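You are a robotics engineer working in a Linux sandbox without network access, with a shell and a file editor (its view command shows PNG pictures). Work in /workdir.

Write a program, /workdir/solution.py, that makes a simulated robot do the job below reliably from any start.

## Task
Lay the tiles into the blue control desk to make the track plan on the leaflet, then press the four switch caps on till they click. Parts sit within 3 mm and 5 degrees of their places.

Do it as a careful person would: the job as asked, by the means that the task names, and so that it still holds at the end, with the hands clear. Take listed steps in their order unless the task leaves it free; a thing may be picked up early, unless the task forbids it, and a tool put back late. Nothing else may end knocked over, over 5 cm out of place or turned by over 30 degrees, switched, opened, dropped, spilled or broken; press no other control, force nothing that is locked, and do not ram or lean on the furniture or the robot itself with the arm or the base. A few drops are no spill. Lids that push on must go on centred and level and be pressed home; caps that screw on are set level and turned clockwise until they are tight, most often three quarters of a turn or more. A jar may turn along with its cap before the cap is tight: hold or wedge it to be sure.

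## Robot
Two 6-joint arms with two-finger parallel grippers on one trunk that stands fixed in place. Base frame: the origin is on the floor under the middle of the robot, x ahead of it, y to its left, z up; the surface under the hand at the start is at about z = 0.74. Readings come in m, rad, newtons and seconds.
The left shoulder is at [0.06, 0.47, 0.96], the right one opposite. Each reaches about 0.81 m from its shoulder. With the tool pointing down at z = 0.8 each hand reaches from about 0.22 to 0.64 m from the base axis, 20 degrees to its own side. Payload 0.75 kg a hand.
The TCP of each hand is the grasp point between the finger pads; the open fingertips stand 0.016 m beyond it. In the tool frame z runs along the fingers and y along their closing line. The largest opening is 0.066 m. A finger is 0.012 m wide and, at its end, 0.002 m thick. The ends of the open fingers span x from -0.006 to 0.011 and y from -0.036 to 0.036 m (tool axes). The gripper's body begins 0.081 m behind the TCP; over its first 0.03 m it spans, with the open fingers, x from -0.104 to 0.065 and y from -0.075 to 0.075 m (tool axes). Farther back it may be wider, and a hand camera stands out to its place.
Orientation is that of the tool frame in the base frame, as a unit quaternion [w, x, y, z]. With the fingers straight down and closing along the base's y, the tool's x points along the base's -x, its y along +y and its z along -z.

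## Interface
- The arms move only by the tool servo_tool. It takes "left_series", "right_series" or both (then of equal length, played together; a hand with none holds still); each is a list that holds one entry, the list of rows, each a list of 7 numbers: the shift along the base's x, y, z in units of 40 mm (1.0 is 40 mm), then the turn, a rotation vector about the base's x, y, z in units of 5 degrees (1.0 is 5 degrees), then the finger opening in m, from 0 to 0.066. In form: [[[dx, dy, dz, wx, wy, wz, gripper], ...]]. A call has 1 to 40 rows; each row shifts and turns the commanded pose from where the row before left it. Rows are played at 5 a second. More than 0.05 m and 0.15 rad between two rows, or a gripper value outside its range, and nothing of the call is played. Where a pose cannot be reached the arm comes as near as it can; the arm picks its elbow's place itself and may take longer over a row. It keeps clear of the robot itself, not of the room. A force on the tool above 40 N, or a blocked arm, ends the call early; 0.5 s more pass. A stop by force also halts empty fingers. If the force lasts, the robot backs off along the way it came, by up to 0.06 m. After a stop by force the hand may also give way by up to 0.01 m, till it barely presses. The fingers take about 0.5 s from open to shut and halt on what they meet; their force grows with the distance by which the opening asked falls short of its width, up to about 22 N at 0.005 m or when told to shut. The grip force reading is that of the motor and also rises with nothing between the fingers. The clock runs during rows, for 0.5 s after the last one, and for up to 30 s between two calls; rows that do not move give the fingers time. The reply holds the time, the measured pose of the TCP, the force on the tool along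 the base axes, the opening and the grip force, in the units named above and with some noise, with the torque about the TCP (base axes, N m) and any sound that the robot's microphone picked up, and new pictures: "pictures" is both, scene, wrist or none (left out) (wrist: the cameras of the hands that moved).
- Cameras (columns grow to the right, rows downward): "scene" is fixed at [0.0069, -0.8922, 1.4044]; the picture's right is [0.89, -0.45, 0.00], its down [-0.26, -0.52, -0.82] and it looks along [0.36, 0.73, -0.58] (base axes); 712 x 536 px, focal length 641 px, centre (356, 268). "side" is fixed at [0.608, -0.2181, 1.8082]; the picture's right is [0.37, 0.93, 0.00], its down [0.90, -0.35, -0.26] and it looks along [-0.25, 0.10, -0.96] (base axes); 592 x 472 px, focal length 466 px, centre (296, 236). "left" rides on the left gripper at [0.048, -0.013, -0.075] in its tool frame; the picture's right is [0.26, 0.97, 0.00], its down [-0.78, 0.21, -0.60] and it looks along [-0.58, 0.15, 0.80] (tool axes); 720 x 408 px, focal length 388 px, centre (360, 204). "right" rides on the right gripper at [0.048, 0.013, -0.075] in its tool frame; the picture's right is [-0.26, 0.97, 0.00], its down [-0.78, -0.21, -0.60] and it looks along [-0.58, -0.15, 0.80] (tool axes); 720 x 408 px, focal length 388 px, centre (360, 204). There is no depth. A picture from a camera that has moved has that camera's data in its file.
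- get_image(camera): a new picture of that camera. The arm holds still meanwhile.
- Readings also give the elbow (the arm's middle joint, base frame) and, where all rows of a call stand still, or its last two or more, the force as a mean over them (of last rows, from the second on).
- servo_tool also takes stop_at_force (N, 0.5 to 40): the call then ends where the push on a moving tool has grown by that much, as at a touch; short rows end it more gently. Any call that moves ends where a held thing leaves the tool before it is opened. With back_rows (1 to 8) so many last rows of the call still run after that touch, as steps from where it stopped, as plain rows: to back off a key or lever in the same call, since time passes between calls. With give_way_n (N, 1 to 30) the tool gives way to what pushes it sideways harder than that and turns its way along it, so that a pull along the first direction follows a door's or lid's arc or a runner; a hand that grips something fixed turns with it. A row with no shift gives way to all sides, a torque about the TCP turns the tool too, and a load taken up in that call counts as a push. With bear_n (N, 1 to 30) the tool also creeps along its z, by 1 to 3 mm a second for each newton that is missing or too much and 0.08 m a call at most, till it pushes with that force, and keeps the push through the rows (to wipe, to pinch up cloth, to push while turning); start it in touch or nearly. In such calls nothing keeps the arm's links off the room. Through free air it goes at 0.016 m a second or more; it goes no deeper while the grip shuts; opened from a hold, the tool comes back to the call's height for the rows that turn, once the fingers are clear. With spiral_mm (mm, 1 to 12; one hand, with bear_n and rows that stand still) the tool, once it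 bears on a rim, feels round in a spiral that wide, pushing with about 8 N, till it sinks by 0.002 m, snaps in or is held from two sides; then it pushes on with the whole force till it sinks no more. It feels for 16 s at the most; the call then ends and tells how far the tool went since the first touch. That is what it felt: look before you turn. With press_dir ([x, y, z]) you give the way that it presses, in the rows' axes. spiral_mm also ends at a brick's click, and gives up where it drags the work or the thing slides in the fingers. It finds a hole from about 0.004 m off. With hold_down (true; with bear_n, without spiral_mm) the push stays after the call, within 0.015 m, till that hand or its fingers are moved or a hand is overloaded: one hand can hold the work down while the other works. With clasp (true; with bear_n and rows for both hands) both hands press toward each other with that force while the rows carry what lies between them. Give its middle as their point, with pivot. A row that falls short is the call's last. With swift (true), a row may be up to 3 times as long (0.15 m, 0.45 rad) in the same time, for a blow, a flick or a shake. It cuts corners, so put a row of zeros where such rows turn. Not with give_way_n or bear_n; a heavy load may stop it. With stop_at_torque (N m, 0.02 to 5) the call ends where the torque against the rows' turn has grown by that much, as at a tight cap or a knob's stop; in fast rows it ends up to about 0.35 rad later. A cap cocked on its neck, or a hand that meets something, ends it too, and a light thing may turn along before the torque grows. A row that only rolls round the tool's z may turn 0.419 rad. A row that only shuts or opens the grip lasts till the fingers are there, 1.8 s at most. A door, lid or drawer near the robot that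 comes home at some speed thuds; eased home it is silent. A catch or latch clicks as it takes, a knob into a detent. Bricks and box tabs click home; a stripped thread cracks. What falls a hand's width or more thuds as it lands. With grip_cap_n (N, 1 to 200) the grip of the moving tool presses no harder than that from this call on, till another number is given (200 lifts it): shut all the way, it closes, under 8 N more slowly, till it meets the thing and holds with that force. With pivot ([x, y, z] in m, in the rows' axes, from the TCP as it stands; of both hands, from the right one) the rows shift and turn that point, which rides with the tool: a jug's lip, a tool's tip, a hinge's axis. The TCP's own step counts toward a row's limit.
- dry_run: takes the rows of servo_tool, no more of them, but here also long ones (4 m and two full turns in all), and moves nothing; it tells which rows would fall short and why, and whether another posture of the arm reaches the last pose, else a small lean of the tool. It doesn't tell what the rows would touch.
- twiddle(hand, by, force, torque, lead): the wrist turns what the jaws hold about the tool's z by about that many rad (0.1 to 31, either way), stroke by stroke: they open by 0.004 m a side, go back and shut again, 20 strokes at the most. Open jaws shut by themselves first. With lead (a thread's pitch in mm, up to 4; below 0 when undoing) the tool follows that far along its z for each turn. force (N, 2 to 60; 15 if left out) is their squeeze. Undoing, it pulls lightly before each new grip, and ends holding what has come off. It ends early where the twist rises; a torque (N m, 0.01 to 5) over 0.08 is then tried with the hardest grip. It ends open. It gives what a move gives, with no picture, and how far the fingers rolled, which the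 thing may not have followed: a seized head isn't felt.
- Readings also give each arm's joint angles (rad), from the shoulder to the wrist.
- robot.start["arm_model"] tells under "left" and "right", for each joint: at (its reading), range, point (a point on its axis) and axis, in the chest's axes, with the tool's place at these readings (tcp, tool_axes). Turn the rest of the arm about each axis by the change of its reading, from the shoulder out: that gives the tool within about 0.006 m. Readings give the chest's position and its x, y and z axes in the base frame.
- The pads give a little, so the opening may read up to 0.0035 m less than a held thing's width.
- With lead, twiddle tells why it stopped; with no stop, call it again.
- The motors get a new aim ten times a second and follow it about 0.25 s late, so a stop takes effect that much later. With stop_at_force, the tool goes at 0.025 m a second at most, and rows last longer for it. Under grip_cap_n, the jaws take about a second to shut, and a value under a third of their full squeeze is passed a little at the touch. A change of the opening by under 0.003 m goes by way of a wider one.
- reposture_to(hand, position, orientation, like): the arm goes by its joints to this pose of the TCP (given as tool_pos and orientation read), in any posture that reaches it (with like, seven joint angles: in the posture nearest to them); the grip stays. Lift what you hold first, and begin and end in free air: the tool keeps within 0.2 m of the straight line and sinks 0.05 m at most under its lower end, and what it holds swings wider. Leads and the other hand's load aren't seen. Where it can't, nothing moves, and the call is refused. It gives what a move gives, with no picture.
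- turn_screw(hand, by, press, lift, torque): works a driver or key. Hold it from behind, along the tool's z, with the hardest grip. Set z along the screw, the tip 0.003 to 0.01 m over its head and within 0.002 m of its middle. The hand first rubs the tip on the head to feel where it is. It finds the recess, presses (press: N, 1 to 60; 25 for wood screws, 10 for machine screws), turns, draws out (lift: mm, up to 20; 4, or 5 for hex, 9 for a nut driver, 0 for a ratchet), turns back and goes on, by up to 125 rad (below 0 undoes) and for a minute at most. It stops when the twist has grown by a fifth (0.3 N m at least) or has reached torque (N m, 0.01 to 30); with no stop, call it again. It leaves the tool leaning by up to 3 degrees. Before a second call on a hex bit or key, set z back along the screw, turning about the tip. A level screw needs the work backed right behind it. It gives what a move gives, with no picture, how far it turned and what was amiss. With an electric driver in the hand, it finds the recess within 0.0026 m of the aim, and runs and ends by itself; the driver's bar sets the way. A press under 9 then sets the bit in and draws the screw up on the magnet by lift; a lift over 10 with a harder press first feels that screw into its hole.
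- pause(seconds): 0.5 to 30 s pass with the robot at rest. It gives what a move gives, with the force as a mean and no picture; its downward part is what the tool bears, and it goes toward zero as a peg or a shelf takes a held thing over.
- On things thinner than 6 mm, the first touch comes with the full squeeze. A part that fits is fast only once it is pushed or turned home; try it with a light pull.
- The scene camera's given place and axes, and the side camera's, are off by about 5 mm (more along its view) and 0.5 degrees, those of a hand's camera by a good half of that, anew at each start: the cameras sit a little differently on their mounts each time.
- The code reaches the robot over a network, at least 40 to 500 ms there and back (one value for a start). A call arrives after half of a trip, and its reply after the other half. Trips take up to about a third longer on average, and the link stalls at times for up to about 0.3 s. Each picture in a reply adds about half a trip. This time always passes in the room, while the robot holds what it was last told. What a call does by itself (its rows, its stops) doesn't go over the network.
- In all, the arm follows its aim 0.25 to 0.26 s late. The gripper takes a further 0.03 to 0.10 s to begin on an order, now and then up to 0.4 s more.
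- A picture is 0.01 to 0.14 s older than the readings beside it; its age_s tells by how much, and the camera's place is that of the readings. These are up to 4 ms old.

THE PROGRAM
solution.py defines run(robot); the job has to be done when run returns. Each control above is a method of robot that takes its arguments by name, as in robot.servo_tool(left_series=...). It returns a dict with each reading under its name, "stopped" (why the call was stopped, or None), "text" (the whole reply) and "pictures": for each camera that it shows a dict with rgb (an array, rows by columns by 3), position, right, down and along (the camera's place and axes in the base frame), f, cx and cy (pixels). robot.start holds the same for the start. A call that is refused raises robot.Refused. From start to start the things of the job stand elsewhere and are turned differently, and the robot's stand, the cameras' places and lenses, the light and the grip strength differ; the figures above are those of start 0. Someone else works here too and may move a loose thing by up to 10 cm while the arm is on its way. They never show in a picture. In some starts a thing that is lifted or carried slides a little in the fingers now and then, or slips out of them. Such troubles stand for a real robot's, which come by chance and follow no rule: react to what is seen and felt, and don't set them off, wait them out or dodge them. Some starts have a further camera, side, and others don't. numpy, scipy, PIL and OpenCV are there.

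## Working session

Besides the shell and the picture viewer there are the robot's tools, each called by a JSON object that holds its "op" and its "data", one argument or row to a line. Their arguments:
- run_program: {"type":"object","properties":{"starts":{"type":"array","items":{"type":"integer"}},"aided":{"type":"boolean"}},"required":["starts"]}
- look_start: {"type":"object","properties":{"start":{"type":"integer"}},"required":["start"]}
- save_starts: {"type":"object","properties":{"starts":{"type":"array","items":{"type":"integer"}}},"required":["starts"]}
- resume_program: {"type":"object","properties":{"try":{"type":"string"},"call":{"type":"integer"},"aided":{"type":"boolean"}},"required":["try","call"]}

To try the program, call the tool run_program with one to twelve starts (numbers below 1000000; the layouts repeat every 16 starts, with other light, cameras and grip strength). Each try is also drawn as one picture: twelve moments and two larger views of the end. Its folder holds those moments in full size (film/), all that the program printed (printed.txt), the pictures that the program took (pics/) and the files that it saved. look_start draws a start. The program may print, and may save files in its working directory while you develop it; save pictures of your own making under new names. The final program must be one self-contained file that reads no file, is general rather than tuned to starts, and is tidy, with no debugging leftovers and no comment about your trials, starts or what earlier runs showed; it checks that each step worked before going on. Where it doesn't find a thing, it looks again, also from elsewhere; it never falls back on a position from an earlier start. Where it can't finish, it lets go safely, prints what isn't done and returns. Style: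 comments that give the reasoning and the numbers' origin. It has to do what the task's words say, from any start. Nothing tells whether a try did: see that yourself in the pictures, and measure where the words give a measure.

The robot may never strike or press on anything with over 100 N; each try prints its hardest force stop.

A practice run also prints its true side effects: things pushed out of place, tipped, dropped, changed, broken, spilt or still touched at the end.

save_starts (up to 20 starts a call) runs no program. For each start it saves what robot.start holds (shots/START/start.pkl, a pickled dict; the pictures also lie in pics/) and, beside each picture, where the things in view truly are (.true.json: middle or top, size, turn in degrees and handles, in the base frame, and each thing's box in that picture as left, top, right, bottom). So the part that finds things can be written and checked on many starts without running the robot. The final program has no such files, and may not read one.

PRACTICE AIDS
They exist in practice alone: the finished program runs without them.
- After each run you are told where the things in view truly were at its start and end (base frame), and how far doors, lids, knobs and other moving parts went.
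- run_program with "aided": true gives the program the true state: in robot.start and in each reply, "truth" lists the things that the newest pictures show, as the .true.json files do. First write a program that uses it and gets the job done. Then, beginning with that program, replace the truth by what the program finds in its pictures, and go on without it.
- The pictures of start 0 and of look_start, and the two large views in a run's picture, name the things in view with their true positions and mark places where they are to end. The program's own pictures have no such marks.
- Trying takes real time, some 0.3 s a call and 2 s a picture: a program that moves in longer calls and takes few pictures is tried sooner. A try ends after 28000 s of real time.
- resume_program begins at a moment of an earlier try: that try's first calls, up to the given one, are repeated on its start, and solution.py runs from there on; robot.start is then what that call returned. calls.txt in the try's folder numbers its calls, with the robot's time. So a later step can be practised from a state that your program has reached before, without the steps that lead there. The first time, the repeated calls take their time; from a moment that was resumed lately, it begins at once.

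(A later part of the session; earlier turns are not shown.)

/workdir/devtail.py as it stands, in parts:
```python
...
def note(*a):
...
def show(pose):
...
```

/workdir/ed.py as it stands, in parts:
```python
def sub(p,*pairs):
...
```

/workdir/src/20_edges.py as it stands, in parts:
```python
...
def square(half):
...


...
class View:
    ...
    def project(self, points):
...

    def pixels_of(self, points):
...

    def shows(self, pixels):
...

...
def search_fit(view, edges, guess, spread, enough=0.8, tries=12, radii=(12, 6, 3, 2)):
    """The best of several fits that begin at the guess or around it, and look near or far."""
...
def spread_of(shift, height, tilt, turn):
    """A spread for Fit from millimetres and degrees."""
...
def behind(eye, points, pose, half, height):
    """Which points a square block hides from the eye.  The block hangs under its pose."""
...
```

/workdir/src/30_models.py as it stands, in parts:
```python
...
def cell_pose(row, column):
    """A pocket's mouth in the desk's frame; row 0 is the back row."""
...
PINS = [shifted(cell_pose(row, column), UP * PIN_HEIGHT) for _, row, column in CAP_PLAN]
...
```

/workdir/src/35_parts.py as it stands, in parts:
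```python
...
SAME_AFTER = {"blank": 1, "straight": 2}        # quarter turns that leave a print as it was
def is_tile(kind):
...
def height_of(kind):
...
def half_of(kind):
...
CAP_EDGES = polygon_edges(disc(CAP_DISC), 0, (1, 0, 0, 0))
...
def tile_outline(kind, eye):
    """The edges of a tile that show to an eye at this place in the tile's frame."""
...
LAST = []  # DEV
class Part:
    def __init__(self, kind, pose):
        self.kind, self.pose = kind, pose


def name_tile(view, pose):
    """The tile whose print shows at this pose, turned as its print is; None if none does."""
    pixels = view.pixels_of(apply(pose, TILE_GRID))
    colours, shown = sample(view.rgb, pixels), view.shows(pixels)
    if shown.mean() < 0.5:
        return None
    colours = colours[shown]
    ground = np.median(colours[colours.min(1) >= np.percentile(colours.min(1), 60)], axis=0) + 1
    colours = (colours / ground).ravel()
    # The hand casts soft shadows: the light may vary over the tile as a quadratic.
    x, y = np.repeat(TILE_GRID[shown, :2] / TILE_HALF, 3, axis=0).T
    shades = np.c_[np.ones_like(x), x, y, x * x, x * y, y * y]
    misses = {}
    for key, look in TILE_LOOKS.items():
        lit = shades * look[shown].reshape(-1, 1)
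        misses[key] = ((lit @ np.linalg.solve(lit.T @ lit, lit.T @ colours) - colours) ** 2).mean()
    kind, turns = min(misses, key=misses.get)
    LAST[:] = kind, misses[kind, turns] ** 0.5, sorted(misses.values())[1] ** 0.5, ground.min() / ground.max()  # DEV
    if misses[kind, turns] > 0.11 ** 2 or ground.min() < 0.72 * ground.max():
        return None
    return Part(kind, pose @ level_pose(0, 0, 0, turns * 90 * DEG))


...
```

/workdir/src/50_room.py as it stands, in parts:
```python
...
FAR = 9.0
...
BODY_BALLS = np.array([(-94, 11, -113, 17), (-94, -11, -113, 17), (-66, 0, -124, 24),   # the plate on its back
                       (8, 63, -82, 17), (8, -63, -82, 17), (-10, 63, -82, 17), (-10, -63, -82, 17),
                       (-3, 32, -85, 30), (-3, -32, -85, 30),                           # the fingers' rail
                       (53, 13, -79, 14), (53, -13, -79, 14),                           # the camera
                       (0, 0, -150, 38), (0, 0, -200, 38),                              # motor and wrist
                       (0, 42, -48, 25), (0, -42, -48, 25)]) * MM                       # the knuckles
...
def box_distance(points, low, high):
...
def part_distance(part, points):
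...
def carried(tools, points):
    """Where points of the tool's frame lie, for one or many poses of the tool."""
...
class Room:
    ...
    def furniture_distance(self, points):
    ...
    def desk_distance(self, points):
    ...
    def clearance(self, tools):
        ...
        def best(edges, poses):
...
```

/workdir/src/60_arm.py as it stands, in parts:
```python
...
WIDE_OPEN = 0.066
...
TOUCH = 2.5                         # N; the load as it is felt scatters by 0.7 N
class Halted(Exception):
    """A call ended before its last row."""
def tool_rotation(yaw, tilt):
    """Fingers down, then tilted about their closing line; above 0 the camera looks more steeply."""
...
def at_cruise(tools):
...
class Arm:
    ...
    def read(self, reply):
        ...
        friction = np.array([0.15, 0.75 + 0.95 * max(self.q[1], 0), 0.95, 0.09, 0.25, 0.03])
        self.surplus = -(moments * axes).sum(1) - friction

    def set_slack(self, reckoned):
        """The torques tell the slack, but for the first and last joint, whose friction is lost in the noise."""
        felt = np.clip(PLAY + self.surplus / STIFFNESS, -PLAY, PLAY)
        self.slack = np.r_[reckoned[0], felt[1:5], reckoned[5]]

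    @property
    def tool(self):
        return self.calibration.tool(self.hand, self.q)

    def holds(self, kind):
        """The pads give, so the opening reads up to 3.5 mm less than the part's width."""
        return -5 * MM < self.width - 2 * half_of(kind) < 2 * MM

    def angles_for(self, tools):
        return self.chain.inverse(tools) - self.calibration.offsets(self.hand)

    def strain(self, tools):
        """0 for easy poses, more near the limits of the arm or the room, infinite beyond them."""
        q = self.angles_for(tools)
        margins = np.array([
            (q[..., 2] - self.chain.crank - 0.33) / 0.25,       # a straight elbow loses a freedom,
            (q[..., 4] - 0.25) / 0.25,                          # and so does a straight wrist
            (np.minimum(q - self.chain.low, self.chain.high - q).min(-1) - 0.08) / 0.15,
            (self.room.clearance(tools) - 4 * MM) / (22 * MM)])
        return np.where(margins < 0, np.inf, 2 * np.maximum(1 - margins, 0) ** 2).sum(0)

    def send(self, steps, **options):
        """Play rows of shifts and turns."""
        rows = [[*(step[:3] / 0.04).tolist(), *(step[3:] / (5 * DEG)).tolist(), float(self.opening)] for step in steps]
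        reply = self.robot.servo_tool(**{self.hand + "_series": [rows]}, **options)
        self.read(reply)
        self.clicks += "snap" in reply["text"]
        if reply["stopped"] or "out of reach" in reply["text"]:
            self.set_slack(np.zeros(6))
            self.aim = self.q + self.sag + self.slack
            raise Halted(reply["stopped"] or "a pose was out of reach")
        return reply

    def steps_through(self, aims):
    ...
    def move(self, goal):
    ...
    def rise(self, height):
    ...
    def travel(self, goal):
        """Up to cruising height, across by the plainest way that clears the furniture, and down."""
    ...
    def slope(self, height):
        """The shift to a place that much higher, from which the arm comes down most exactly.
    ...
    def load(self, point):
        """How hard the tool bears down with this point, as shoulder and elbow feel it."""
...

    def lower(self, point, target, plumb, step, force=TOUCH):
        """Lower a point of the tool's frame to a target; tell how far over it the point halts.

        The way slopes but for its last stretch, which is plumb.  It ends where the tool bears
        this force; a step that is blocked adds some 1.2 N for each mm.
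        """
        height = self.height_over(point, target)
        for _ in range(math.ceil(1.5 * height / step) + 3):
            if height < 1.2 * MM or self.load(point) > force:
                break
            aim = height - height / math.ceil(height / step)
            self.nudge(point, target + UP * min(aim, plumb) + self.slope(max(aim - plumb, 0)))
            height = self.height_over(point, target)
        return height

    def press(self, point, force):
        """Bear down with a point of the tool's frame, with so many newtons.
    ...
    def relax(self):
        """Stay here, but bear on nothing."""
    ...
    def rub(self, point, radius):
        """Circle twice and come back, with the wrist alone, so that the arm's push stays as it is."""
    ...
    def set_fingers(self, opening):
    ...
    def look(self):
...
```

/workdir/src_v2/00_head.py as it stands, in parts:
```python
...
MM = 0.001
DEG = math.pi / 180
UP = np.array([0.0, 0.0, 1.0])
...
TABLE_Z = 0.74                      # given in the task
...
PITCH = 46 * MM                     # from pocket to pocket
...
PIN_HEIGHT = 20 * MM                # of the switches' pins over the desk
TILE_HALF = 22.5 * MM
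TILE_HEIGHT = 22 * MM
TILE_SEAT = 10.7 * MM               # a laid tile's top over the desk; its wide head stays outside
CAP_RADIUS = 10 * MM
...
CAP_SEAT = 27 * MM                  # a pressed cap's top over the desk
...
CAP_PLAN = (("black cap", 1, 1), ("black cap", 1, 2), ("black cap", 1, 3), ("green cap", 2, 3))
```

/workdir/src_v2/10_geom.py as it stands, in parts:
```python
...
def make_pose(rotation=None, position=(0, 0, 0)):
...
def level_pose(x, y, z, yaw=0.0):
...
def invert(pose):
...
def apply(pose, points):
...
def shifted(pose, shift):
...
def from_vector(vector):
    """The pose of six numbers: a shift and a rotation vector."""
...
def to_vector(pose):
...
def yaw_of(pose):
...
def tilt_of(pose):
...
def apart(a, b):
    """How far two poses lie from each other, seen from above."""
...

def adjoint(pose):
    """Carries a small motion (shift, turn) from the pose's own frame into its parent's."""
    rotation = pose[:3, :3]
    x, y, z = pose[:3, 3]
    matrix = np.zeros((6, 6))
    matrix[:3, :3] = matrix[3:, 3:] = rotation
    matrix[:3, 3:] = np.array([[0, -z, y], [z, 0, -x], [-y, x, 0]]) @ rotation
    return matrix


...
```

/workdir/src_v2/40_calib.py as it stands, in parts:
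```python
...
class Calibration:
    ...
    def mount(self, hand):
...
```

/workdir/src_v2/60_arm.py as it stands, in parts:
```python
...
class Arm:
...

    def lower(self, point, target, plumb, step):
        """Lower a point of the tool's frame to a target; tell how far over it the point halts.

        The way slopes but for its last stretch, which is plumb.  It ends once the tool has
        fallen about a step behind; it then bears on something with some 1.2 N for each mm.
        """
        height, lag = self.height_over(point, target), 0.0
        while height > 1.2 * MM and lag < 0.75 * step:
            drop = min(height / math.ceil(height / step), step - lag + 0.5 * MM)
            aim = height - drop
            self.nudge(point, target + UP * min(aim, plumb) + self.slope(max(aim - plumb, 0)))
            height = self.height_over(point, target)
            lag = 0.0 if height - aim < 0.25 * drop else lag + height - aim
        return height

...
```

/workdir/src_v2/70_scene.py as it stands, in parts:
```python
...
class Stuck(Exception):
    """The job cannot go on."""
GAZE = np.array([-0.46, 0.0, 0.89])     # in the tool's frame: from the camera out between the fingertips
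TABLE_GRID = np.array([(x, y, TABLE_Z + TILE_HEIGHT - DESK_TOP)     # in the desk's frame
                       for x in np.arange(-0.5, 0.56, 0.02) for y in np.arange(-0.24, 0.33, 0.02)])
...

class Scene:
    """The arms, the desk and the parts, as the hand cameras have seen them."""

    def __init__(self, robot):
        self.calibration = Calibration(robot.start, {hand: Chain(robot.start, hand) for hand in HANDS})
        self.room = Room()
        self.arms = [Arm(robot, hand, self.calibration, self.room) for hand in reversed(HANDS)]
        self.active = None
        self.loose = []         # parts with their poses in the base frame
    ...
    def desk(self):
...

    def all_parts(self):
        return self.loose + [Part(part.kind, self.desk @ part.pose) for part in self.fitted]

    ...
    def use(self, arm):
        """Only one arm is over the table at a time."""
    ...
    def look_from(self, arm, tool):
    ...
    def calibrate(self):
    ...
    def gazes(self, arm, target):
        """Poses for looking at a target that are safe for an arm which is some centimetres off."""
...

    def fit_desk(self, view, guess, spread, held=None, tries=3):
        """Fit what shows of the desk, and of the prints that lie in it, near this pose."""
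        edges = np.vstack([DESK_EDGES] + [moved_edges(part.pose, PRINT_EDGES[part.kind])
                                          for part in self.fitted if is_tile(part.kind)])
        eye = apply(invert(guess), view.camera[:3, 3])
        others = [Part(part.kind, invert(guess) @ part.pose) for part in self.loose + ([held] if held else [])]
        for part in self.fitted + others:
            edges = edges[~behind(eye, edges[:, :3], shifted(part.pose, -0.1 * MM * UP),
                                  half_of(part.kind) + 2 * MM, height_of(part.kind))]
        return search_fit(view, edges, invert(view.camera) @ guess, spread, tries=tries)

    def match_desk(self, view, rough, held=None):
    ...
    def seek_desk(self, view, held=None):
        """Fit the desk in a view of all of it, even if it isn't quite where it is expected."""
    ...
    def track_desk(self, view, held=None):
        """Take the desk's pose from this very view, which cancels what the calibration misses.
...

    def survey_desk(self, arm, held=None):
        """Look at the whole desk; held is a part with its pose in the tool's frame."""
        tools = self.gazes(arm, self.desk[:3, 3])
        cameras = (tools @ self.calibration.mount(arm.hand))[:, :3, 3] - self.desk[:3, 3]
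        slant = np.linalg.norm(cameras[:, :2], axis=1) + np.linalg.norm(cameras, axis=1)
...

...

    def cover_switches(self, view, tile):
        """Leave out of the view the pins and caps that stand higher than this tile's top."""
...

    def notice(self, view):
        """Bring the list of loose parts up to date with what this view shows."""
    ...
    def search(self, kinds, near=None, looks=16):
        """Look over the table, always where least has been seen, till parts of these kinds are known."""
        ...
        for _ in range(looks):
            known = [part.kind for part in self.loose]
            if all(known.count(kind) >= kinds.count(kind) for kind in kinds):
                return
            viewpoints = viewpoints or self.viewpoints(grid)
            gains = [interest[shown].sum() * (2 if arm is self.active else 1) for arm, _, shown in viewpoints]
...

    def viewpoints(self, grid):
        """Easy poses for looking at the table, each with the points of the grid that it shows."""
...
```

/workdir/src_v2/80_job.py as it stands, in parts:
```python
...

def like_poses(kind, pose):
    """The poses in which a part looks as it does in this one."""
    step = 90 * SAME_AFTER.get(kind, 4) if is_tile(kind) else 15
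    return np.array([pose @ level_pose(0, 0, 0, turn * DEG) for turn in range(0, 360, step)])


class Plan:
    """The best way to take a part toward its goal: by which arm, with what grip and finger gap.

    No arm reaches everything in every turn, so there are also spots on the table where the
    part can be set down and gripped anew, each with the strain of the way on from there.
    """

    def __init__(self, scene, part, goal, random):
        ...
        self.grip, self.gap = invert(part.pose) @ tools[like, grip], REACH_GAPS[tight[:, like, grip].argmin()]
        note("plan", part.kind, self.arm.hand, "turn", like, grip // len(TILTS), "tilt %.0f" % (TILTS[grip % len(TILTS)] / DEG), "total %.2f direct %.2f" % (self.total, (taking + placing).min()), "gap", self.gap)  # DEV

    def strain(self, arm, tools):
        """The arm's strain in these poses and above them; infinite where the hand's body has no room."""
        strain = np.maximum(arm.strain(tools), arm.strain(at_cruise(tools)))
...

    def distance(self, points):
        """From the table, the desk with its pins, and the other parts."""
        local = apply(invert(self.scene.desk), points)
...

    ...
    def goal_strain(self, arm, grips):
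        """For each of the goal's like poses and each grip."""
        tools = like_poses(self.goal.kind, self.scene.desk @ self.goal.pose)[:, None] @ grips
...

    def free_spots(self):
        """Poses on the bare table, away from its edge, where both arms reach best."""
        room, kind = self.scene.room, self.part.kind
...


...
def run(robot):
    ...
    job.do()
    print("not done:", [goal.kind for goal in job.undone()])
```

```bash
cd /workdir && cat > src/80_plan.py <<'E'


# ---------------------------------------------------------------- planning a grip

TILTS = np.arange(-45, 46, 5) * DEG
DETOUR = 3.0                # the strain that is worth setting a part down and gripping it anew
REACH_GAPS = (8.5 * MM, 4 * MM)     # between finger and part before the grip: as a rule, and in a crowd
RELEASE_GAP = 4 * MM        # how far each finger opens to let go
GUIDED = 8.5 * MM           # this high over its seat, a tile's foot is in the pocket beyond its chamfer
TIP = np.array([3.8, 0, 16]) * MM   # midway between the fingertips, in the tool's frame
# The end of a finger: the corners of its tip and its outer corners 12, 24 and 40 mm up.
FINGER_END = np.array([(-1, 0, 16), (9, 0, 16), (-1, 2, 16), (9, 2, 16), (-5, 5, 4), (11, 7, 4),
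                       (-10, 8, -8), (14, 12, -8), (-17, 16, -24), (17, 19, -24)]) * MM


def grips_of(kind, askew):
    """The tool's poses in the part's frame, and the strain that each counts for.

    A deep grip lets a part slide a little without falling.  A shallow one gets a tile into
    its pocket before the fingers meet its neighbours.  Grips askew are for tight corners.
    """
    # How deep the fingertips reach, how they are swivelled and rolled, and the strain of that.
    styles = [(13 * MM, 0, 0, 0.0), (7.5 * MM, 0, 0, 0.7)] if is_tile(kind) else [(11.5 * MM, 0, 0, 0.0)]
    if askew:
        styles += [(11 * MM, swivel * 11 * DEG, roll * 10 * DEG, 1 + 0.7 * swivel ** 2 + roll ** 2)
                   for swivel in (range(-2, 3) if is_tile(kind) else [0]) for roll in (-1, 0, 1)]
    grips, strains = [], []
    for (depth, swivel, roll, strain), turn, tilt in itertools.product(styles, range(4 if is_tile(kind) else 1), TILTS):
        rotation = tool_rotation(0, tilt)
        position = -rotation @ (TIP - (0, 0, 0.4 * depth))
        position[2] = -depth - (FINGER_END @ rotation[2]).min()
        skew = level_pose(0, 0, -depth, turn * 90 * DEG + swivel) @ from_vector([0, 0, 0, roll, 0, 0])
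        grips.append(skew @ make_pose(rotation, position + UP * depth))
        strains.append(strain + ((tilt - 3 * DEG) / (30 * DEG)) ** 2)
    return np.array(grips), np.array(strains)


def like_poses(kind, pose):
    """The poses in which a part looks as it does in this one."""
    step = 90 * SAME_AFTER.get(kind, 4) if is_tile(kind) else 15
    return np.array([pose @ level_pose(0, 0, 0, turn * DEG) for turn in range(0, 360, step)])


class Plan:
    """The best way to take a part toward its goal: by which arm, with what grip and finger gap.

    No arm reaches everything in every turn, so there are also spots on the table where the
    part can be set down and gripped anew, each with the strain of the way on from there.
    """

    def __init__(self, scene, part, goal, random):
        self.scene, self.part, self.goal = scene, part, goal
        self.others = [other for other in scene.all_parts() if other is not part]
        self.spots = self.free_spots()
        self.choose(*grips_of(part.kind, askew=False), random)
        if self.total > 3 * DETOUR:
            self.choose(*grips_of(part.kind, askew=True), random)

    def choose(self, grips, awkward, random):
        scene, part = self.scene, self.part
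        tools = like_poses(part.kind, part.pose)[:, None] @ grips
        tight = np.array([8 * np.maximum(1 - self.finger_room(tools, gap) / (3 * MM), 0) + 1.5 * rank
                          for rank, gap in enumerate(REACH_GAPS)])
        # The hand comes straight down, so its fingers should be about level with each other.
        unlevel = (tools[..., 2, 1] / math.sin(20 * DEG)) ** 4
        taking = np.array([self.strain(arm, tools) + tight.min(0) + unlevel + awkward + 0.1 * (arm is not scene.active)
                           for arm in scene.arms])
        placing = np.array([self.goal_strain(arm, grips).min(0) + 0.5 * awkward for arm in scene.arms])[:, None]
        resting = np.array([self.strain(arm, self.spots[:, None] @ grips) for arm in scene.arms])
        self.onward = DETOUR + (resting + awkward + placing).min((0, 2))
        total = taking + np.minimum(placing, (resting + self.onward[:, None]).min(1, keepdims=True))
        arm, like, grip = np.unravel_index((total + random(total.shape)).argmin(), total.shape)
        self.total, self.arm = total[arm, like, grip], scene.arms[arm]
        self.grip, self.gap = invert(part.pose) @ tools[like, grip], REACH_GAPS[tight[:, like, grip].argmin()]
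        note("plan", part.kind, self.arm.hand, "like", like, "grip", grip // len(TILTS), "tilt %.0f" % (TILTS[grip % len(TILTS)] / DEG), "total %.2f direct %.2f" % (self.total, (taking + placing).min()), "gap", self.gap)  # DEV

    def strain(self, arm, tools):
        """The arm's strain in these poses and above them; infinite where the hand's body has no room."""
        strain = arm.strain(tools)
        easy = np.isfinite(strain)
        room = (self.distance(carried(tools[easy], BODY_BALLS[:, :3])) - BODY_BALLS[:, 3]).min(-1)
        strain[easy] = (np.maximum(strain[easy], arm.strain(at_cruise(tools[easy])))
                        + np.where(room < 0, np.inf, 2 * np.maximum(1 - room / (8 * MM), 0)))
        return strain

    def distance(self, points):
        """From the table, the desk with its pins, and the other parts."""
        local = apply(invert(self.scene.desk), points)
        return np.min([points[..., 2] - TABLE_Z, self.scene.room.desk_distance(points)]
                      + [box_distance(local - pin[:3, 3], (-5 * MM, -5 * MM, -FAR), (5 * MM, 5 * MM, 0)) for pin in PINS]
                      + [part_distance(part, points) for part in self.others], axis=0)

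    def finger_room(self, tools, gap):
        one = FINGER_END + (0, half_of(self.part.kind) + gap, 0)
        return self.distance(carried(tools, np.vstack([one, one * (1, -1, 1)]))).min(-1)

    def shortfall(self, tools):
        """How far over each of these poses the fingers first have room to open."""
        heights = np.arange(0, 15, 0.75) * MM
        raised = np.repeat(tools[:, None], len(heights), axis=1)
        raised[..., 2, 3] += heights
        return heights[np.minimum(self.finger_room(raised, RELEASE_GAP), 0.1 * MM).argmax(1)]

    def goal_strain(self, arm, grips):
        """For each of the goal's like poses and each grip."""
        tools = like_poses(self.goal.kind, self.scene.desk @ self.goal.pose)[:, None] @ grips
        strain = self.strain(arm, tools)
        easy = np.isfinite(strain)
        short = self.shortfall(tools[easy])
        strain[easy] += (0.04 * short + np.maximum(short - GUIDED, 0)) / MM
        return strain

    def free_spots(self):
        """Poses on the bare table, away from its edge, where both arms reach best."""
        room, kind = self.scene.room, self.part.kind
        grid = apply(room.anchor, TABLE_GRID[TABLE_GRID[:, 1] > -0.19])
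        grid[:, 2] = TABLE_Z + height_of(kind)
        free = np.min([room.desk_distance(grid), room.furniture_distance(grid) - 0.04]
                      + [part_distance(part, grid) for part in self.others], axis=0)
        stretch = np.max([np.linalg.norm((grid - arm.chain.shoulder)[:, :2], axis=1) for arm in self.scene.arms], axis=0)
        stretch[free < 1.4 * half_of(kind) + 14 * MM] = np.inf
        spots = []
        for _ in range(6):
            spot = grid[stretch.argmin()]
            stretch[np.linalg.norm(grid - spot, axis=1) < 0.035] = np.inf
            spots += [level_pose(*spot, turn * DEG) for turn in range(0, 360, 15)]
        return np.array(spots)
E
rm src/80_job.py; cat > src/90_job.py <<'E'


# ---------------------------------------------------------------- doing the job

def bottom_of(kind):
    return -UP * height_of(kind)


class Job:
    def __init__(self, robot):
        self.scene = Scene(robot)
        self.random = np.random.default_rng(0)

    @staticmethod
    def hover(arm, tool):
        """A pose over this one from which the camera has what lay between the fingers in full view."""
        ways = [tool[:3, :3] @ (GAZE * share + UP * (1 - share)) for share in (0.8, 0.5, 0.25, 0)] + [UP]
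        tools = np.array([shifted(tool, way / way[2] * 44 * MM) for way in ways if abs(way[2]) > 0.6])
        return tools[np.minimum(arm.strain(tools), 99).round().argmin()]

    def approach(self, plan):
        """Look at the part from close by; tell whether it lies where the plan has it."""
        scene, arm, part = self.scene, plan.arm, plan.part
        arm.opening = WIDE_OPEN
        view = scene.look_from(arm, self.hover(arm, part.pose @ plan.grip))
        tilt = 0.5 + min(tilt_of(part.pose) / DEG, 10) / 2
        pose = scene.measure(view, part.kind, part.pose, spread_of(5, 3, tilt, 3))
        if pose is None:
            scene.loose.remove(part)
            scene.notice(view)
            return False
        expected, part.pose = part.pose, pose
        return lies_at(part.kind, pose, expected, 10 * MM, 7 * DEG)

    def measure_held(self, arm, view, kind, held):
        """The part's pose in the tool's frame: it may have slid down, or less often turned."""
        for spread in (spread_of(1.5, 4, 1.5, 1), spread_of(4, 4, 10, 12)):
            pose = self.scene.measure(view, kind, arm.tool @ held, spread)
            if pose is not None:
                return invert(arm.tool) @ pose
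        return None

    def pick(self, plan):
        """Grip the part; give its pose in the tool's frame, or None if it isn't held."""
        arm, part = plan.arm, plan.part
        tool, opening = part.pose @ plan.grip, 2 * (half_of(part.kind) + plan.gap)
        arm.opening = opening
        arm.move(shifted(tool, UP * 5 * MM + arm.slope(18 * MM)))
        if arm.lower(TIP, apply(tool, TIP), plumb=5 * MM, step=7 * MM) < 2.5 * MM:
            arm.set_fingers(0)
            note("  width %.1f" % (arm.width * 1000), show(invert(tool) @ arm.tool))  # DEV
            if arm.holds(part.kind):
                held = self.measure_held(arm, arm.look(), part.kind, invert(plan.grip))
                if held is not None:
                    self.scene.loose.remove(part)
                    return held
            arm.set_fingers(opening)
        arm.rise(30 * MM)
        return None

    def carry(self, plan, held):
        """Take the held part to its goal or to a spot on the way there; give where it was put."""
        scene, arm, goal, kind = self.scene, plan.arm, plan.goal, plan.part.kind
        likes = like_poses(kind, goal.pose)
        pinned = any(apart(pin, goal.pose) < MM for pin in PINS)
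        # How high over its seat the part is when its underside meets the pin or the pocket's mouth.
        mouth = PIN_HEIGHT * pinned + height_of(kind) - goal.pose[2, 3]
        for attempt in itertools.count():
            grip = invert(held)
            strains = np.r_[np.minimum(plan.goal_strain(arm, grip[None])[:, 0], 200) + 300 * (attempt >= 5),
                            np.minimum(plan.strain(arm, plan.spots @ grip), 100) + np.minimum(plan.onward, 50)]
            choice = strains.argmin()
            home = choice < len(likes)
            note("carry", kind, "choice", choice, len(likes), "%.2f" % strains[choice])  # DEV
            place = scene.desk @ likes[choice] if home else plan.spots[choice - len(likes)]
            plumb = mouth if home else 0.0
            above = shifted(place @ grip, UP * plumb)
            if apart(arm.tool, above) > 15 * MM or turn_between(arm.tool, above) > 15 * DEG:
                arm.travel(at_cruise(shifted(above, UP * 40 * MM)))
            arm.move(shifted(above, arm.slope(28 * MM)))
            view = arm.look()
            if not arm.holds(kind):
                raise Halted(f"the {kind} has slipped out")
            measured = self.measure_held(arm, view, kind, held)
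            if measured is not None:
                before, held = held, measured
                if attempt < 8 and not lies_at(kind, held, before, 4 * MM, 5 * DEG):
                    continue
            if home:
                if not scene.track_desk(view, Part(kind, arm.tool @ held)):
                    next(scene.survey_desk(arm, [goal], Part(kind, held)), None)
                    continue
                place = scene.desk @ likes[choice]
            arm.move(shifted(place @ invert(held), UP * plumb + arm.slope(15 * MM)))
            if not home:
                arm.lower(apply(held, bottom_of(kind)), apply(place, bottom_of(kind)) - UP * 6 * MM, plumb=0, step=4 * MM)
                return arm.tool @ held
            if self.insert(plan, held, place, mouth):
                return place
            arm.rise((place @ invert(held))[2, 3] + mouth + 35 * MM - arm.tool[2, 3])

    @staticmethod
    def insert(plan, held, place, mouth):
        """Lower the held part till pocket or pin guide it well; tell whether it went that deep."""
        arm, kind = plan.arm, plan.part.kind
        # The fingers need room to open.  A cap is let go before it meets its catch.
        short = max(plan.shortfall((place @ invert(held))[None])[0], 1 * MM if is_tile(kind) else 2.5 * MM)
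        point, target = apply(held, bottom_of(kind)), apply(place, bottom_of(kind)) + UP * short
        height = arm.lower(point, target, plumb=mouth - short, step=4.5 * MM)
        note("  lowered: short %.1f left %.1f" % (short * 1000, height * 1000), show(invert(place) @ arm.tool @ held))  # DEV
        # Halted on a rim, the part is pressed lightly and rubbed round till it drops in.
        for radius in np.array([1.5, 2.5, 2.5, 4]) * MM:
            if height < 2 * MM:
                break
            arm.press(point, 3)
            arm.rub(point, radius)
            note("  RUB %.1f" % (radius * 1000), show(invert(place) @ arm.tool @ held))  # DEV
            height = arm.lower(point, np.r_[apply(arm.tool, point)[:2], target[2]], plumb=FAR, step=4.5 * MM)
            note("  lowered: left %.1f" % (height * 1000), show(invert(place) @ arm.tool @ held))  # DEV
        return height < 2 * MM and np.linalg.norm((apply(arm.tool, point) - target)[:2]) < 5 * MM

    def press_on(self, plan):
        """Press on a part's top with the shut fingertips: a tile lightly, a cap till it clicks."""
        arm, top = plan.arm, plan.part.pose[:3, 3]
        clicks, rotation = arm.clicks, arm.tool[:3, :3]
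        tip = TIP - (np.clip(rotation[2, 0] * 20, -3, 3) * MM, 0, 0)        # toward its lower corner
        arm.opening = 0
        for height in (28 * MM, 16 * MM):
            arm.move(make_pose(rotation, top - rotation @ tip + arm.slope(height)))
        touched = arm.lower(tip, top - UP * 7 * MM, plumb=8 * MM, step=4 * MM) > 1.5 * MM
        # A cap clicks at about 10 N, but only if it is pressed in its middle.
        for force in (6,) if is_tile(plan.part.kind) else (7, 11, 15, 19, 23):
            off = apply(arm.tool, tip) - top
            note("  PRESS", force, off * 1000, "load %.1f" % arm.load(tip))  # DEV
            if arm.clicks > clicks or not touched or math.hypot(*off[:2]) > 3.5 * MM or off[2] < -7 * MM:
                break
            arm.press(tip, force)
        arm.relax()

    def check(self, arm, goal, place, clicked):
        """Step back and see where the part has come to lie."""
        scene, kind = self.scene, goal.kind
        hover = self.hover(arm, arm.tool)
        arm.rise(28 * MM)
        arm.opening = WIDE_OPEN
        arm.move(hover)
        view = arm.look()
        seat = scene.desk @ goal.pose
        if apart(place, seat) < PITCH / 2:
            if not scene.track_desk(view, Part(kind, place)):
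                view = next(scene.survey_desk(arm, [goal]), view)
            seat = scene.desk @ goal.pose
            place = make_pose(place[:3, :3], seat[:3, 3])
        for height, spread in ((0, spread_of(2, 3, 3, 2)), (5 * MM, spread_of(3, 5, 8, 5))):
            pose = scene.measure(view, kind, shifted(place, UP * height), spread)
            if pose is not None:
                if lies_at(kind, pose, seat) and (is_tile(kind) or clicked):
                    scene.fitted.append(goal)
                else:
                    scene.loose.append(Part(kind, pose))
                return

    def withdraw(self, arm):
        """Set down whatever the hand still holds, open it and raise it."""
        if arm.opening == 0 and arm.width > 5 * MM:
            arm.lower(TIP, np.r_[apply(arm.tool, TIP)[:2], TABLE_Z], plumb=FAR, step=5 * MM)
        arm.relax()
        arm.set_fingers(min(arm.width + 2 * RELEASE_GAP, WIDE_OPEN))
        arm.rise(35 * MM)

    def plan_for(self, goal, near, attempt):
        """Find a part for this goal and a way to take it; None if there is none, or no need."""
        scene = self.scene
        scene.find_missing(goal.kind, near)
        parts = [part for part in scene.loose if part.kind == goal.kind]
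        parts = [part for part in parts if scene.room.desk_distance(part.pose[:3, 3] - UP) < TILE_HALF] or parts
        blocked = any(apart(part.pose, scene.desk @ goal.pose) < half_of(part.kind) + half_of(goal.kind) - 3 * MM
                      for part in scene.loose if part not in parts)
        if goal in scene.fitted or blocked:
            return None
        # What has failed more than once is tried in another way.
        plans = [Plan(scene, part, goal, lambda shape: self.random.uniform(0, max(attempt - 3, 0), shape))
                 for part in parts]
        return min((plan for plan in plans if plan.total < math.inf), key=lambda plan: plan.total, default=None)

    def fit(self, goal):
        """Bring one part to its goal, in as many goes as that takes."""
        scene, kind, last_seen, presses = self.scene, goal.kind, None, 0
        clicks = scene.clicks
        for attempt in range(12):
            if goal in scene.fitted:
                return
            note("== step", kind, attempt)  # DEV
            plan = self.plan_for(goal, last_seen, attempt)
            if plan is None:
                return
            arm, part, last_seen = plan.arm, plan.part, plan.part.pose
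            try:
                if not self.approach(plan):
                    continue
                seat = scene.desk @ goal.pose
                if presses < 2 and apart(part.pose, seat) < 4 * MM and lies_at(kind, part.pose, seat, 12 * MM, 12 * DEG):
                    presses += 1
                    self.press_on(plan)
                    scene.loose.remove(part)
                else:
                    held = self.pick(plan)
                    if held is None:
                        continue
                    last_seen, presses = self.carry(plan, held), 0
                    arm.relax()
                    arm.set_fingers(min(max(arm.width, 2 * half_of(kind)) + 2 * RELEASE_GAP, WIDE_OPEN))
                self.check(arm, goal, last_seen, scene.clicks > clicks)
            except Halted:
                note("HALTED", arm.width, arm.tool[:3, 3] * 1000)  # DEV
                last_seen = arm.tool
                with contextlib.suppress(Halted):
                    self.withdraw(arm)

    def complete(self, goals):
        """Fit these goals and look them all over; a part that was in a tight spot may be free by then."""
        for _ in range(3):
            for goal in goals:
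                self.fit(goal)
            self.scene.review_desk(goals)
            if all(goal in self.scene.fitted for goal in goals):
                return
        raise Stuck("a part could not be found, reached or fitted")

    def do(self):
        self.scene.calibrate()
        self.scene.search([goal.kind for goal in GOALS])
        self.complete(TILE_GOALS)
        self.complete(GOALS)


def run(robot):
    job = Job(robot)
    try:
        job.do()
        print("The tiles are laid and the four caps have clicked on.")
    except (Stuck, Halted) as trouble:
        print(f"Stopped: {trouble}.  Not done: {', '.join(goal.kind for goal in job.scene.undone())}.")
        with contextlib.suppress(Halted):
            job.withdraw(job.scene.active or job.scene.arms[0])
    with contextlib.suppress(Halted):
        job.scene.use(None)
E
python3 - <<'E'
from ed import sub
sub('60_arm.py',
('''        """The pads give, so the opening reads up to 3.5 mm less than the part's width."""
        return -5 * MM < self.width - 2 * half_of(kind) < 2 * MM
''','''        """The pads give, so the opening reads up to 3.5 mm less than the part's width; askew, it reads more."""
        return 2 * half_of(kind) - 5 * MM < self.width < 2.4 * half_of(kind)
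'''),
('''        reply = self.robot.servo_tool(**{self.hand + "_series": [rows]}, **options)
        self.read(reply)
        self.clicks += "snap" in reply["text"]
''','''        try:
            reply = self.robot.servo_tool(**{self.hand + "_series": [rows]}, **options)
        except self.robot.Refused as refusal:
            raise self.halted(refusal) from refusal
        self.read(reply)
        self.clicks += ("snap" in reply["text"]) - ("pop" in reply["text"])     # a cap pops as it comes off
'''),
('''            self.set_slack(np.zeros(6))
            self.aim = self.q + self.sag + self.slack
            raise Halted(reply["stopped"] or "a pose was out of reach")
        return reply
''','''            raise self.halted(reply["stopped"] or "a pose was out of reach")
        return reply

    def halted(self, reason):
        """Some rows were not played, so the aim is reckoned from where the joints stand."""
        self.set_slack(np.zeros(6))
        self.aim = self.q + self.sag + self.slack
        return Halted(reason)
'''),
('''        q = self.angles_for(tools)
        margins = np.array([
            (q[..., 2] - self.chain.crank - 0.33) / 0.25,       # a straight elbow loses a freedom,
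            (q[..., 4] - 0.25) / 0.25,                          # and so does a straight wrist
            (np.minimum(q - self.chain.low, self.chain.high - q).min(-1) - 0.08) / 0.15,
            (self.room.clearance(tools) - 4 * MM) / (22 * MM)])
''','''        q = self.angles_for(tools)
        margins = np.array([
            (q[..., 2] - self.chain.crank - 0.33) / 0.25,       # a straight elbow loses a freedom,
            (q[..., 4] - 0.25) / 0.25,                          # and so does a straight wrist
            (np.minimum(q - self.chain.low, self.chain.high - q).min(-1) - 0.08) / 0.15,
            np.zeros(q.shape[:-1])])
        within = (margins >= 0).all(0)
        margins[3, within] = (self.room.clearance(tools[within]) - 4 * MM) / (22 * MM)
'''),
('def lower(self, point, target, plumb, step, force=TOUCH):','def lower(self, point, target, plumb, step):'),
('self.load(point) > force:','self.load(point) > TOUCH:'),
('''It ends where the tool bears
        this force; a step that is blocked adds some 1.2 N for each mm.''','''It ends where a touch is
        felt; a step that is blocked adds some 1.2 N for each mm.'''),
)
sub('10_geom.py',('''def adjoint(pose):''','''def turn_between(a, b):
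    return np.linalg.norm(to_vector(invert(a) @ b)[3:])


def adjoint(pose):'''))
sub('80_plan.py',('''def like_poses(kind, pose):
    """The poses in which a part looks as it does in this one."""
    step = 90 * SAME_AFTER.get(kind, 4) if is_tile(kind) else 15
    return np.array([pose @ level_pose(0, 0, 0, turn * DEG) for turn in range(0, 360, step)])


''',''))
sub('00_head.py',('TILE_SEAT = 10.7','TILE_SEAT = 10.5'))
sub('35_parts.py',('''        self.kind, self.pose = kind, pose

''','''        self.kind, self.pose = kind, pose


# The goals: parts with their poses in the desk's frame.
TILE_GOALS = [Part(kind, cell_pose(row, column) @ level_pose(0, 0, TILE_SEAT, turns * 90 * DEG))
              for row, entries in enumerate(PLAN) for column, (kind, turns) in enumerate(entries)]
GOALS = TILE_GOALS + [Part(kind, shifted(cell_pose(row, column), UP * CAP_SEAT)) for kind, row, column in CAP_PLAN]


def like_poses(kind, pose):
    """The poses in which a part looks as it does in this one."""
    step = 90 * SAME_AFTER.get(kind, 4) if is_tile(kind) else 15
    return np.array([pose @ level_pose(0, 0, 0, turn * DEG) for turn in range(0, 360, step)])


def lies_at(kind, pose, place, shift=2 * MM, turn=3.3 * DEG):
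    """Whether a part lies that near a place: unless told, within two thirds of what the task allows."""
    offs = [to_vector(invert(like) @ pose) for like in like_poses(kind, place)]
    turns = slice(3, 6) if is_tile(kind) else slice(3, 5)
    return any(np.linalg.norm(off[:3]) < shift and np.linalg.norm(off[turns]) < turn for off in offs)

'''),
('''    if misses[kind, turns] > 0.11 ** 2 or ground.min() < 0.72 * ground.max():
''','''    best, second = np.sqrt(sorted(misses.values())[:2])
    if best > np.clip(0.75 * second, 0.11, 0.15) or ground.min() < 0.72 * ground.max():
'''))
s=open('src/70_scene.py').read()
a=s.index('    def survey_desk('); b=s.index('    def cover_switches(')
s=s[:a]+'''    def survey_desk(self, arm, goals, held=None):
        """Give views of the whole desk, each from a new side that shows most of these goals.

        held is a part with its pose in the tool's frame.
        """
        tools = self.gazes(arm, self.desk[:3, 3])
        cameras, sample_view = tools @ self.calibration.mount(arm.hand), self.open_views[arm]
        eyes = cameras[:, :3, 3] - self.desk[:3, 3]
        costs = (np.linalg.norm(eyes[:, :2], axis=1) + np.linalg.norm(eyes, axis=1)
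                 + 0.03 * abs(arm.angles_for(tools) - arm.q).sum(1))
        for _ in range(min(5, len(tools))):
            if not goals:
                return
            corners = np.vstack([apply(self.desk @ goal.pose, corners_of(goal.kind)) for goal in goals])
            shown = [sample_view.shows(sample_view.project(apply(invert(camera), corners))).mean() for camera in cameras]
            choice = np.argmin(costs - 0.6 * np.array(shown))
            costs[np.linalg.norm(eyes - eyes[choice], axis=1) < 0.05] += 1
            view = self.look_from(arm, tools[choice])
            carried_part = held and Part(held.kind, arm.tool @ held.pose)
            fit = self.seek_desk(view, carried_part)
            note("  survey", "%.2f" % fit.quality, fit.count, show(invert(self.desk) @ view.camera @ fit.pose))  # DEV
            if fit.quality > 0.7:
                seen = view.camera @ fit.pose
                self.room.desk = level_pose(*seen[:2, 3], self.room.anchor[2, 3], yaw_of(seen))
                self.track_desk(view, carried_part)
                yield view

    def review_desk(self, goals):
        """See anew which of these goals are met.  What counts as fitted is given up after three misses."""
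        self.active.opening = WIDE_OPEN
        open_goals, misses = list(goals), []
        for view in self.survey_desk(self.active, open_goals):
            for goal in list(open_goals):
                place = self.desk @ goal.pose
                if not view.shows(view.pixels_of(apply(place, corners_of(goal.kind)))).all():
                    continue
                pose = self.measure(view, goal.kind, place, spread_of(1, 0.15, 0.5, 1))
                if pose is not None and lies_at(goal.kind, pose, place):
                    open_goals.remove(goal)
                    self.loose = [part for part in self.loose if apart(part.pose, pose) > 5 * MM or part.kind != goal.kind]
                    if goal not in self.fitted and is_tile(goal.kind):
                        self.fitted.append(goal)
                    elif goal not in self.fitted:
                        self.loose.append(Part(goal.kind, pose))        # only a click tells that a cap is home
                    continue
                misses.append(goal)
                note("AMISS", goal.kind, goal in self.fitted)  # DEV
                if misses.count(goal) == 3:
                    self.fitted.remove(goal)
                if goal not in self.fitted:
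                    open_goals.remove(goal)

    def measure(self, view, kind, pose, spread):
        """The part's pose if it shows near this one."""
        clear, guess = view.clear.copy(), invert(view.camera) @ pose
        if is_tile(kind):
            self.cover_switches(view, pose)
            others = [part for part in self.all_parts() if np.linalg.norm((part.pose - pose)[:3, 3]) > 12 * MM]
            edges = unhidden(view, tile_outline(kind, invert(guess)[:3, 3]), pose, others)
        else:
            # The disc is crisp where the glossy sides are not, but it tells little of the tilt.
            edges, spread = CAP_EDGES, np.minimum(spread, spread_of(FAR, FAR, 1.5, 0.1))
        fit = search_fit(view, edges, guess, spread, enough=0.9, tries=30)
        part = (name_tile if is_tile(kind) else name_cap)(view, view.camera @ fit.pose)
        view.clear = clear
        note("  measure", kind, "%.2f %.2f" % (fit.quality, fit.visible), part and part.kind, np.round(LAST[1:], 3).tolist(), show(invert(guess) @ fit.pose))  # DEV
        return part.pose if fit.quality > 0.62 and part and part.kind == kind else None

'''+s[b:]
open('src/70_scene.py','w').write(s)
sub('70_scene.py',
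('''        eye = apply(invert(guess), view.camera[:3, 3])
        others = [Part(part.kind, invert(guess) @ part.pose) for part in self.loose + ([held] if held else [])]
        for part in self.fitted + others:
            edges = edges[~behind(eye, edges[:, :3], shifted(part.pose, -0.1 * MM * UP),
                                  half_of(part.kind) + 2 * MM, height_of(part.kind))]
        return search_fit(view, edges, invert(view.camera) @ guess, spread, tries=tries)
''','''        parts = [Part(part.kind, guess @ part.pose) for part in self.fitted] + self.loose + ([held] if held else [])
        return search_fit(view, unhidden(view, edges, guess, parts), invert(view.camera) @ guess, spread, tries=tries)
'''),
('tries=3):','tries=4):'),
('''class Scene:''','''def corners_of(kind):
    """Points just outside a part's top."""
    return np.c_[square(half_of(kind) + 2 * MM), np.zeros(4)]


def unhidden(view, edges, pose, parts):
    """Those edges of a thing at this pose that none of the parts hides."""
    for part in parts:
        edges = edges[~behind(view.camera[:3, 3], apply(pose, edges[:, :3]), part.pose @ level_pose(0, 0, -1.5 * MM),
                              half_of(part.kind) + 2 * MM, height_of(part.kind))]
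    return edges


class Scene:'''),
('''    def all_parts(self):''','''    @property
    def clicks(self):
        return sum(arm.clicks for arm in self.arms)

    def undone(self):
        return [goal for goal in GOALS if goal not in self.fitted]

    def lacks(self, kind):
        """Whether fewer loose parts of this kind are known than are still needed."""
        return sum(part.kind == kind for part in self.loose) < sum(goal.kind == kind for goal in self.undone())

    def all_parts(self):'''),
('''            known = [part.kind for part in self.loose]
            if all(known.count(kind) >= kinds.count(kind) for kind in kinds):
                return
''','''            if not any(map(self.lacks, kinds)):
                return
'''),
('''    def viewpoints(self, grid):''','''    def find_missing(self, kind, near):
        """A part that is not where it was last seen may have been moved, or have fallen, even into its place."""
        if self.lacks(kind) and (near is None or self.room.desk_distance(near[:3, 3] - UP) < PITCH):
            self.review_desk([goal for goal in self.undone() if goal.kind == kind])
        self.search([kind], near)

    def viewpoints(self, grid):'''))
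E
./build.sh && sed -i 's/job.undone()/sc.undone()/' t20.py && time python3 t20.py
```

```text
1815 solution.py
0 easel [ 15.   144.71] 0.2 3.2 0.2 4.2 0.2 2.4 2.5 1.5 0.2 1.8 4.5 1.5 0.1 0.1 0.1 1.8 9s
1 easel [ 10.   144.29] 0.3 2.3 0.2 5.4 1.1 1.5 4.0 1.7 0.5 1.7 5.0 1.5 0.1 0.1 0.9 0.6 8s
    blank [ 0.64 -0.34] [0.29 0.2 ] yaw -14 total 1.3 take 1.0 right tilt 10 clear 15 finger 9.0 0.0085 [0.15 1.07 0.81 0.17 1.2  1.91]
2 easel [  2. 152.] 1.2 2.1 0.2 4.4 0.3 1.5 3.2 1.5 1.3 1.6 2.1 1.5 0.1 0.1 0.9 0.5 9s
3 easel [  1. 152.] 3.2 0.7 0.5 3.2 0.2 1.5 1.5 3.2 1.9 1.9 1.6 1.5 0.2 0.1 1.1 0.6 7s
4 easel [ 26.97 144.68] 0.5 2.8 0.2 4.1 0.2 1.5 3.1 1.6 0.8 1.5 1.7 1.5 0.1 0.1 1.4 0.9 6s
    blank [ 0.68 -0.44] [0.33 0.19] yaw 16 total 1.8 take 1.1 right tilt 20 clear 10 finger 9.0 0.0085 [0.02 0.94 1.11 0.13 0.76 2.8 ]
    curve [0.41 0.12] [-0.23 -0.08] yaw -24 total 4.2 take 1.0 right tilt 35 clear 143 finger 14.5 0.0085 [1.01 1.06 0.94 0.15 0.54 2.9 ]
5 easel [-19.   128.27] 1.4 3.6 0.4 3.2 0.6 1.5 4.9 1.5 1.8 4.2 1.5 1.5 0.1 0.1 2.6 3.2 7s
    black cap [ 0.6  -0.05] [-0.01  0.12] yaw 7 total 6.0 take 3.5 right tilt -35 clear 29 finger 4.5 0.0085 [ 0.72  1.14  0.79 -0.32  0.65  0.53]
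6 easel [  0.  153.5] 6.2 5.2 0.9 3.3 1.0 1.7 4.5 1.5 0.8 2.0 4.5 1.5 0.2 2.9 6.0 2.8 7s
7 easel [ 24.93 116.42] 1.5 1.1 2.3 4.7 2.8 1.5 4.0 1.5 2.0 1.5 1.6 1.5 0.1 0.1 0.1 0.3 15s
    blank [ 0.71 -0.4 ] [0.24 0.23] yaw 4 total 7.0 take 1.5 right tilt 29 clear 7 finger 5.3 0.0085 [0.02 1.01 1.01 0.44 0.68 2.67]
8 easel [-24.99 125.98] 0.5 5.3 0.3 4.5 0.3 1.5 1.5 1.5 7.0 1.9 1.6 1.5 0.1 0.1 4.0 2.0 12s
9 easel [  1.  153.5] 0.2 0.4 0.2 3.2 1.7 1.5 4.5 1.5 0.2 1.5 2.5 1.5 0.1 0.4 1.4 1.2 7s
10 easel [ 62.   137.43] 0.5 3.2 0.2 4.0 0.2 1.5 5.2 1.5 0.2 2.3 1.6 1.5 0.1 1.4 1.8 3.2 7s
    buffer stop [ 0.26 -0.26] [ 0.16 -0.18] yaw 11 total 1.9 take 1.4 right tilt 10 clear 7 finger 9.0 0.0085 [ 0.91  0.35  2.26 -0.22  0.65 -0.67]
11 easel [ 18.  156.5] 1.9 3.4 0.2 3.2 0.2 1.5 5.1 1.5 0.2 2.3 2.0 1.5 0.2 0.4 4.6 1.2 7s
    green cap [0.55 0.02] [-0.03  0.12] yaw 16 total 3.4 take 2.0 left tilt -25 clear 24 finger 3.9 0.0085 [-0.77  1.12  0.76  0.15  0.84 -0.34]
12 easel [  2. 152.] 3.9 0.7 0.5 3.2 1.6 1.8 6.2 3.1 2.0 1.5 1.6 1.5 0.1 0.1 0.1 3.4 7s
13 easel [ -6.   150.46] 0.5 0.7 0.2 3.8 1.5 1.5 5.0 2.0 0.8 1.8 1.7 1.5 0.1 0.3 0.9 0.9 6s
14 easel [ -1. 155.] 5.9 4.9 0.7 3.5 1.0 1.7 4.5 1.5 0.8 2.0 3.5 1.5 0.2 0.4 3.5 2.8 8s
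    green cap [0.68 0.16] [-0.26  0.25] yaw -27 total 5.4 take 1.1 left tilt 45 clear 28 finger 4.5 0.0085 [-0.39  1.07  1.04 -0.73  0.36 -2.2 ]
15 easel [  3.   147.54] 0.5 3.3 0.2 2.5 1.8 1.5 4.1 1.6 1.1 1.5 4.5 1.6 0.1 0.2 3.2 5.4 7s
real	2m10.412s
user	2m2.654s
sys	0m7.563s
```

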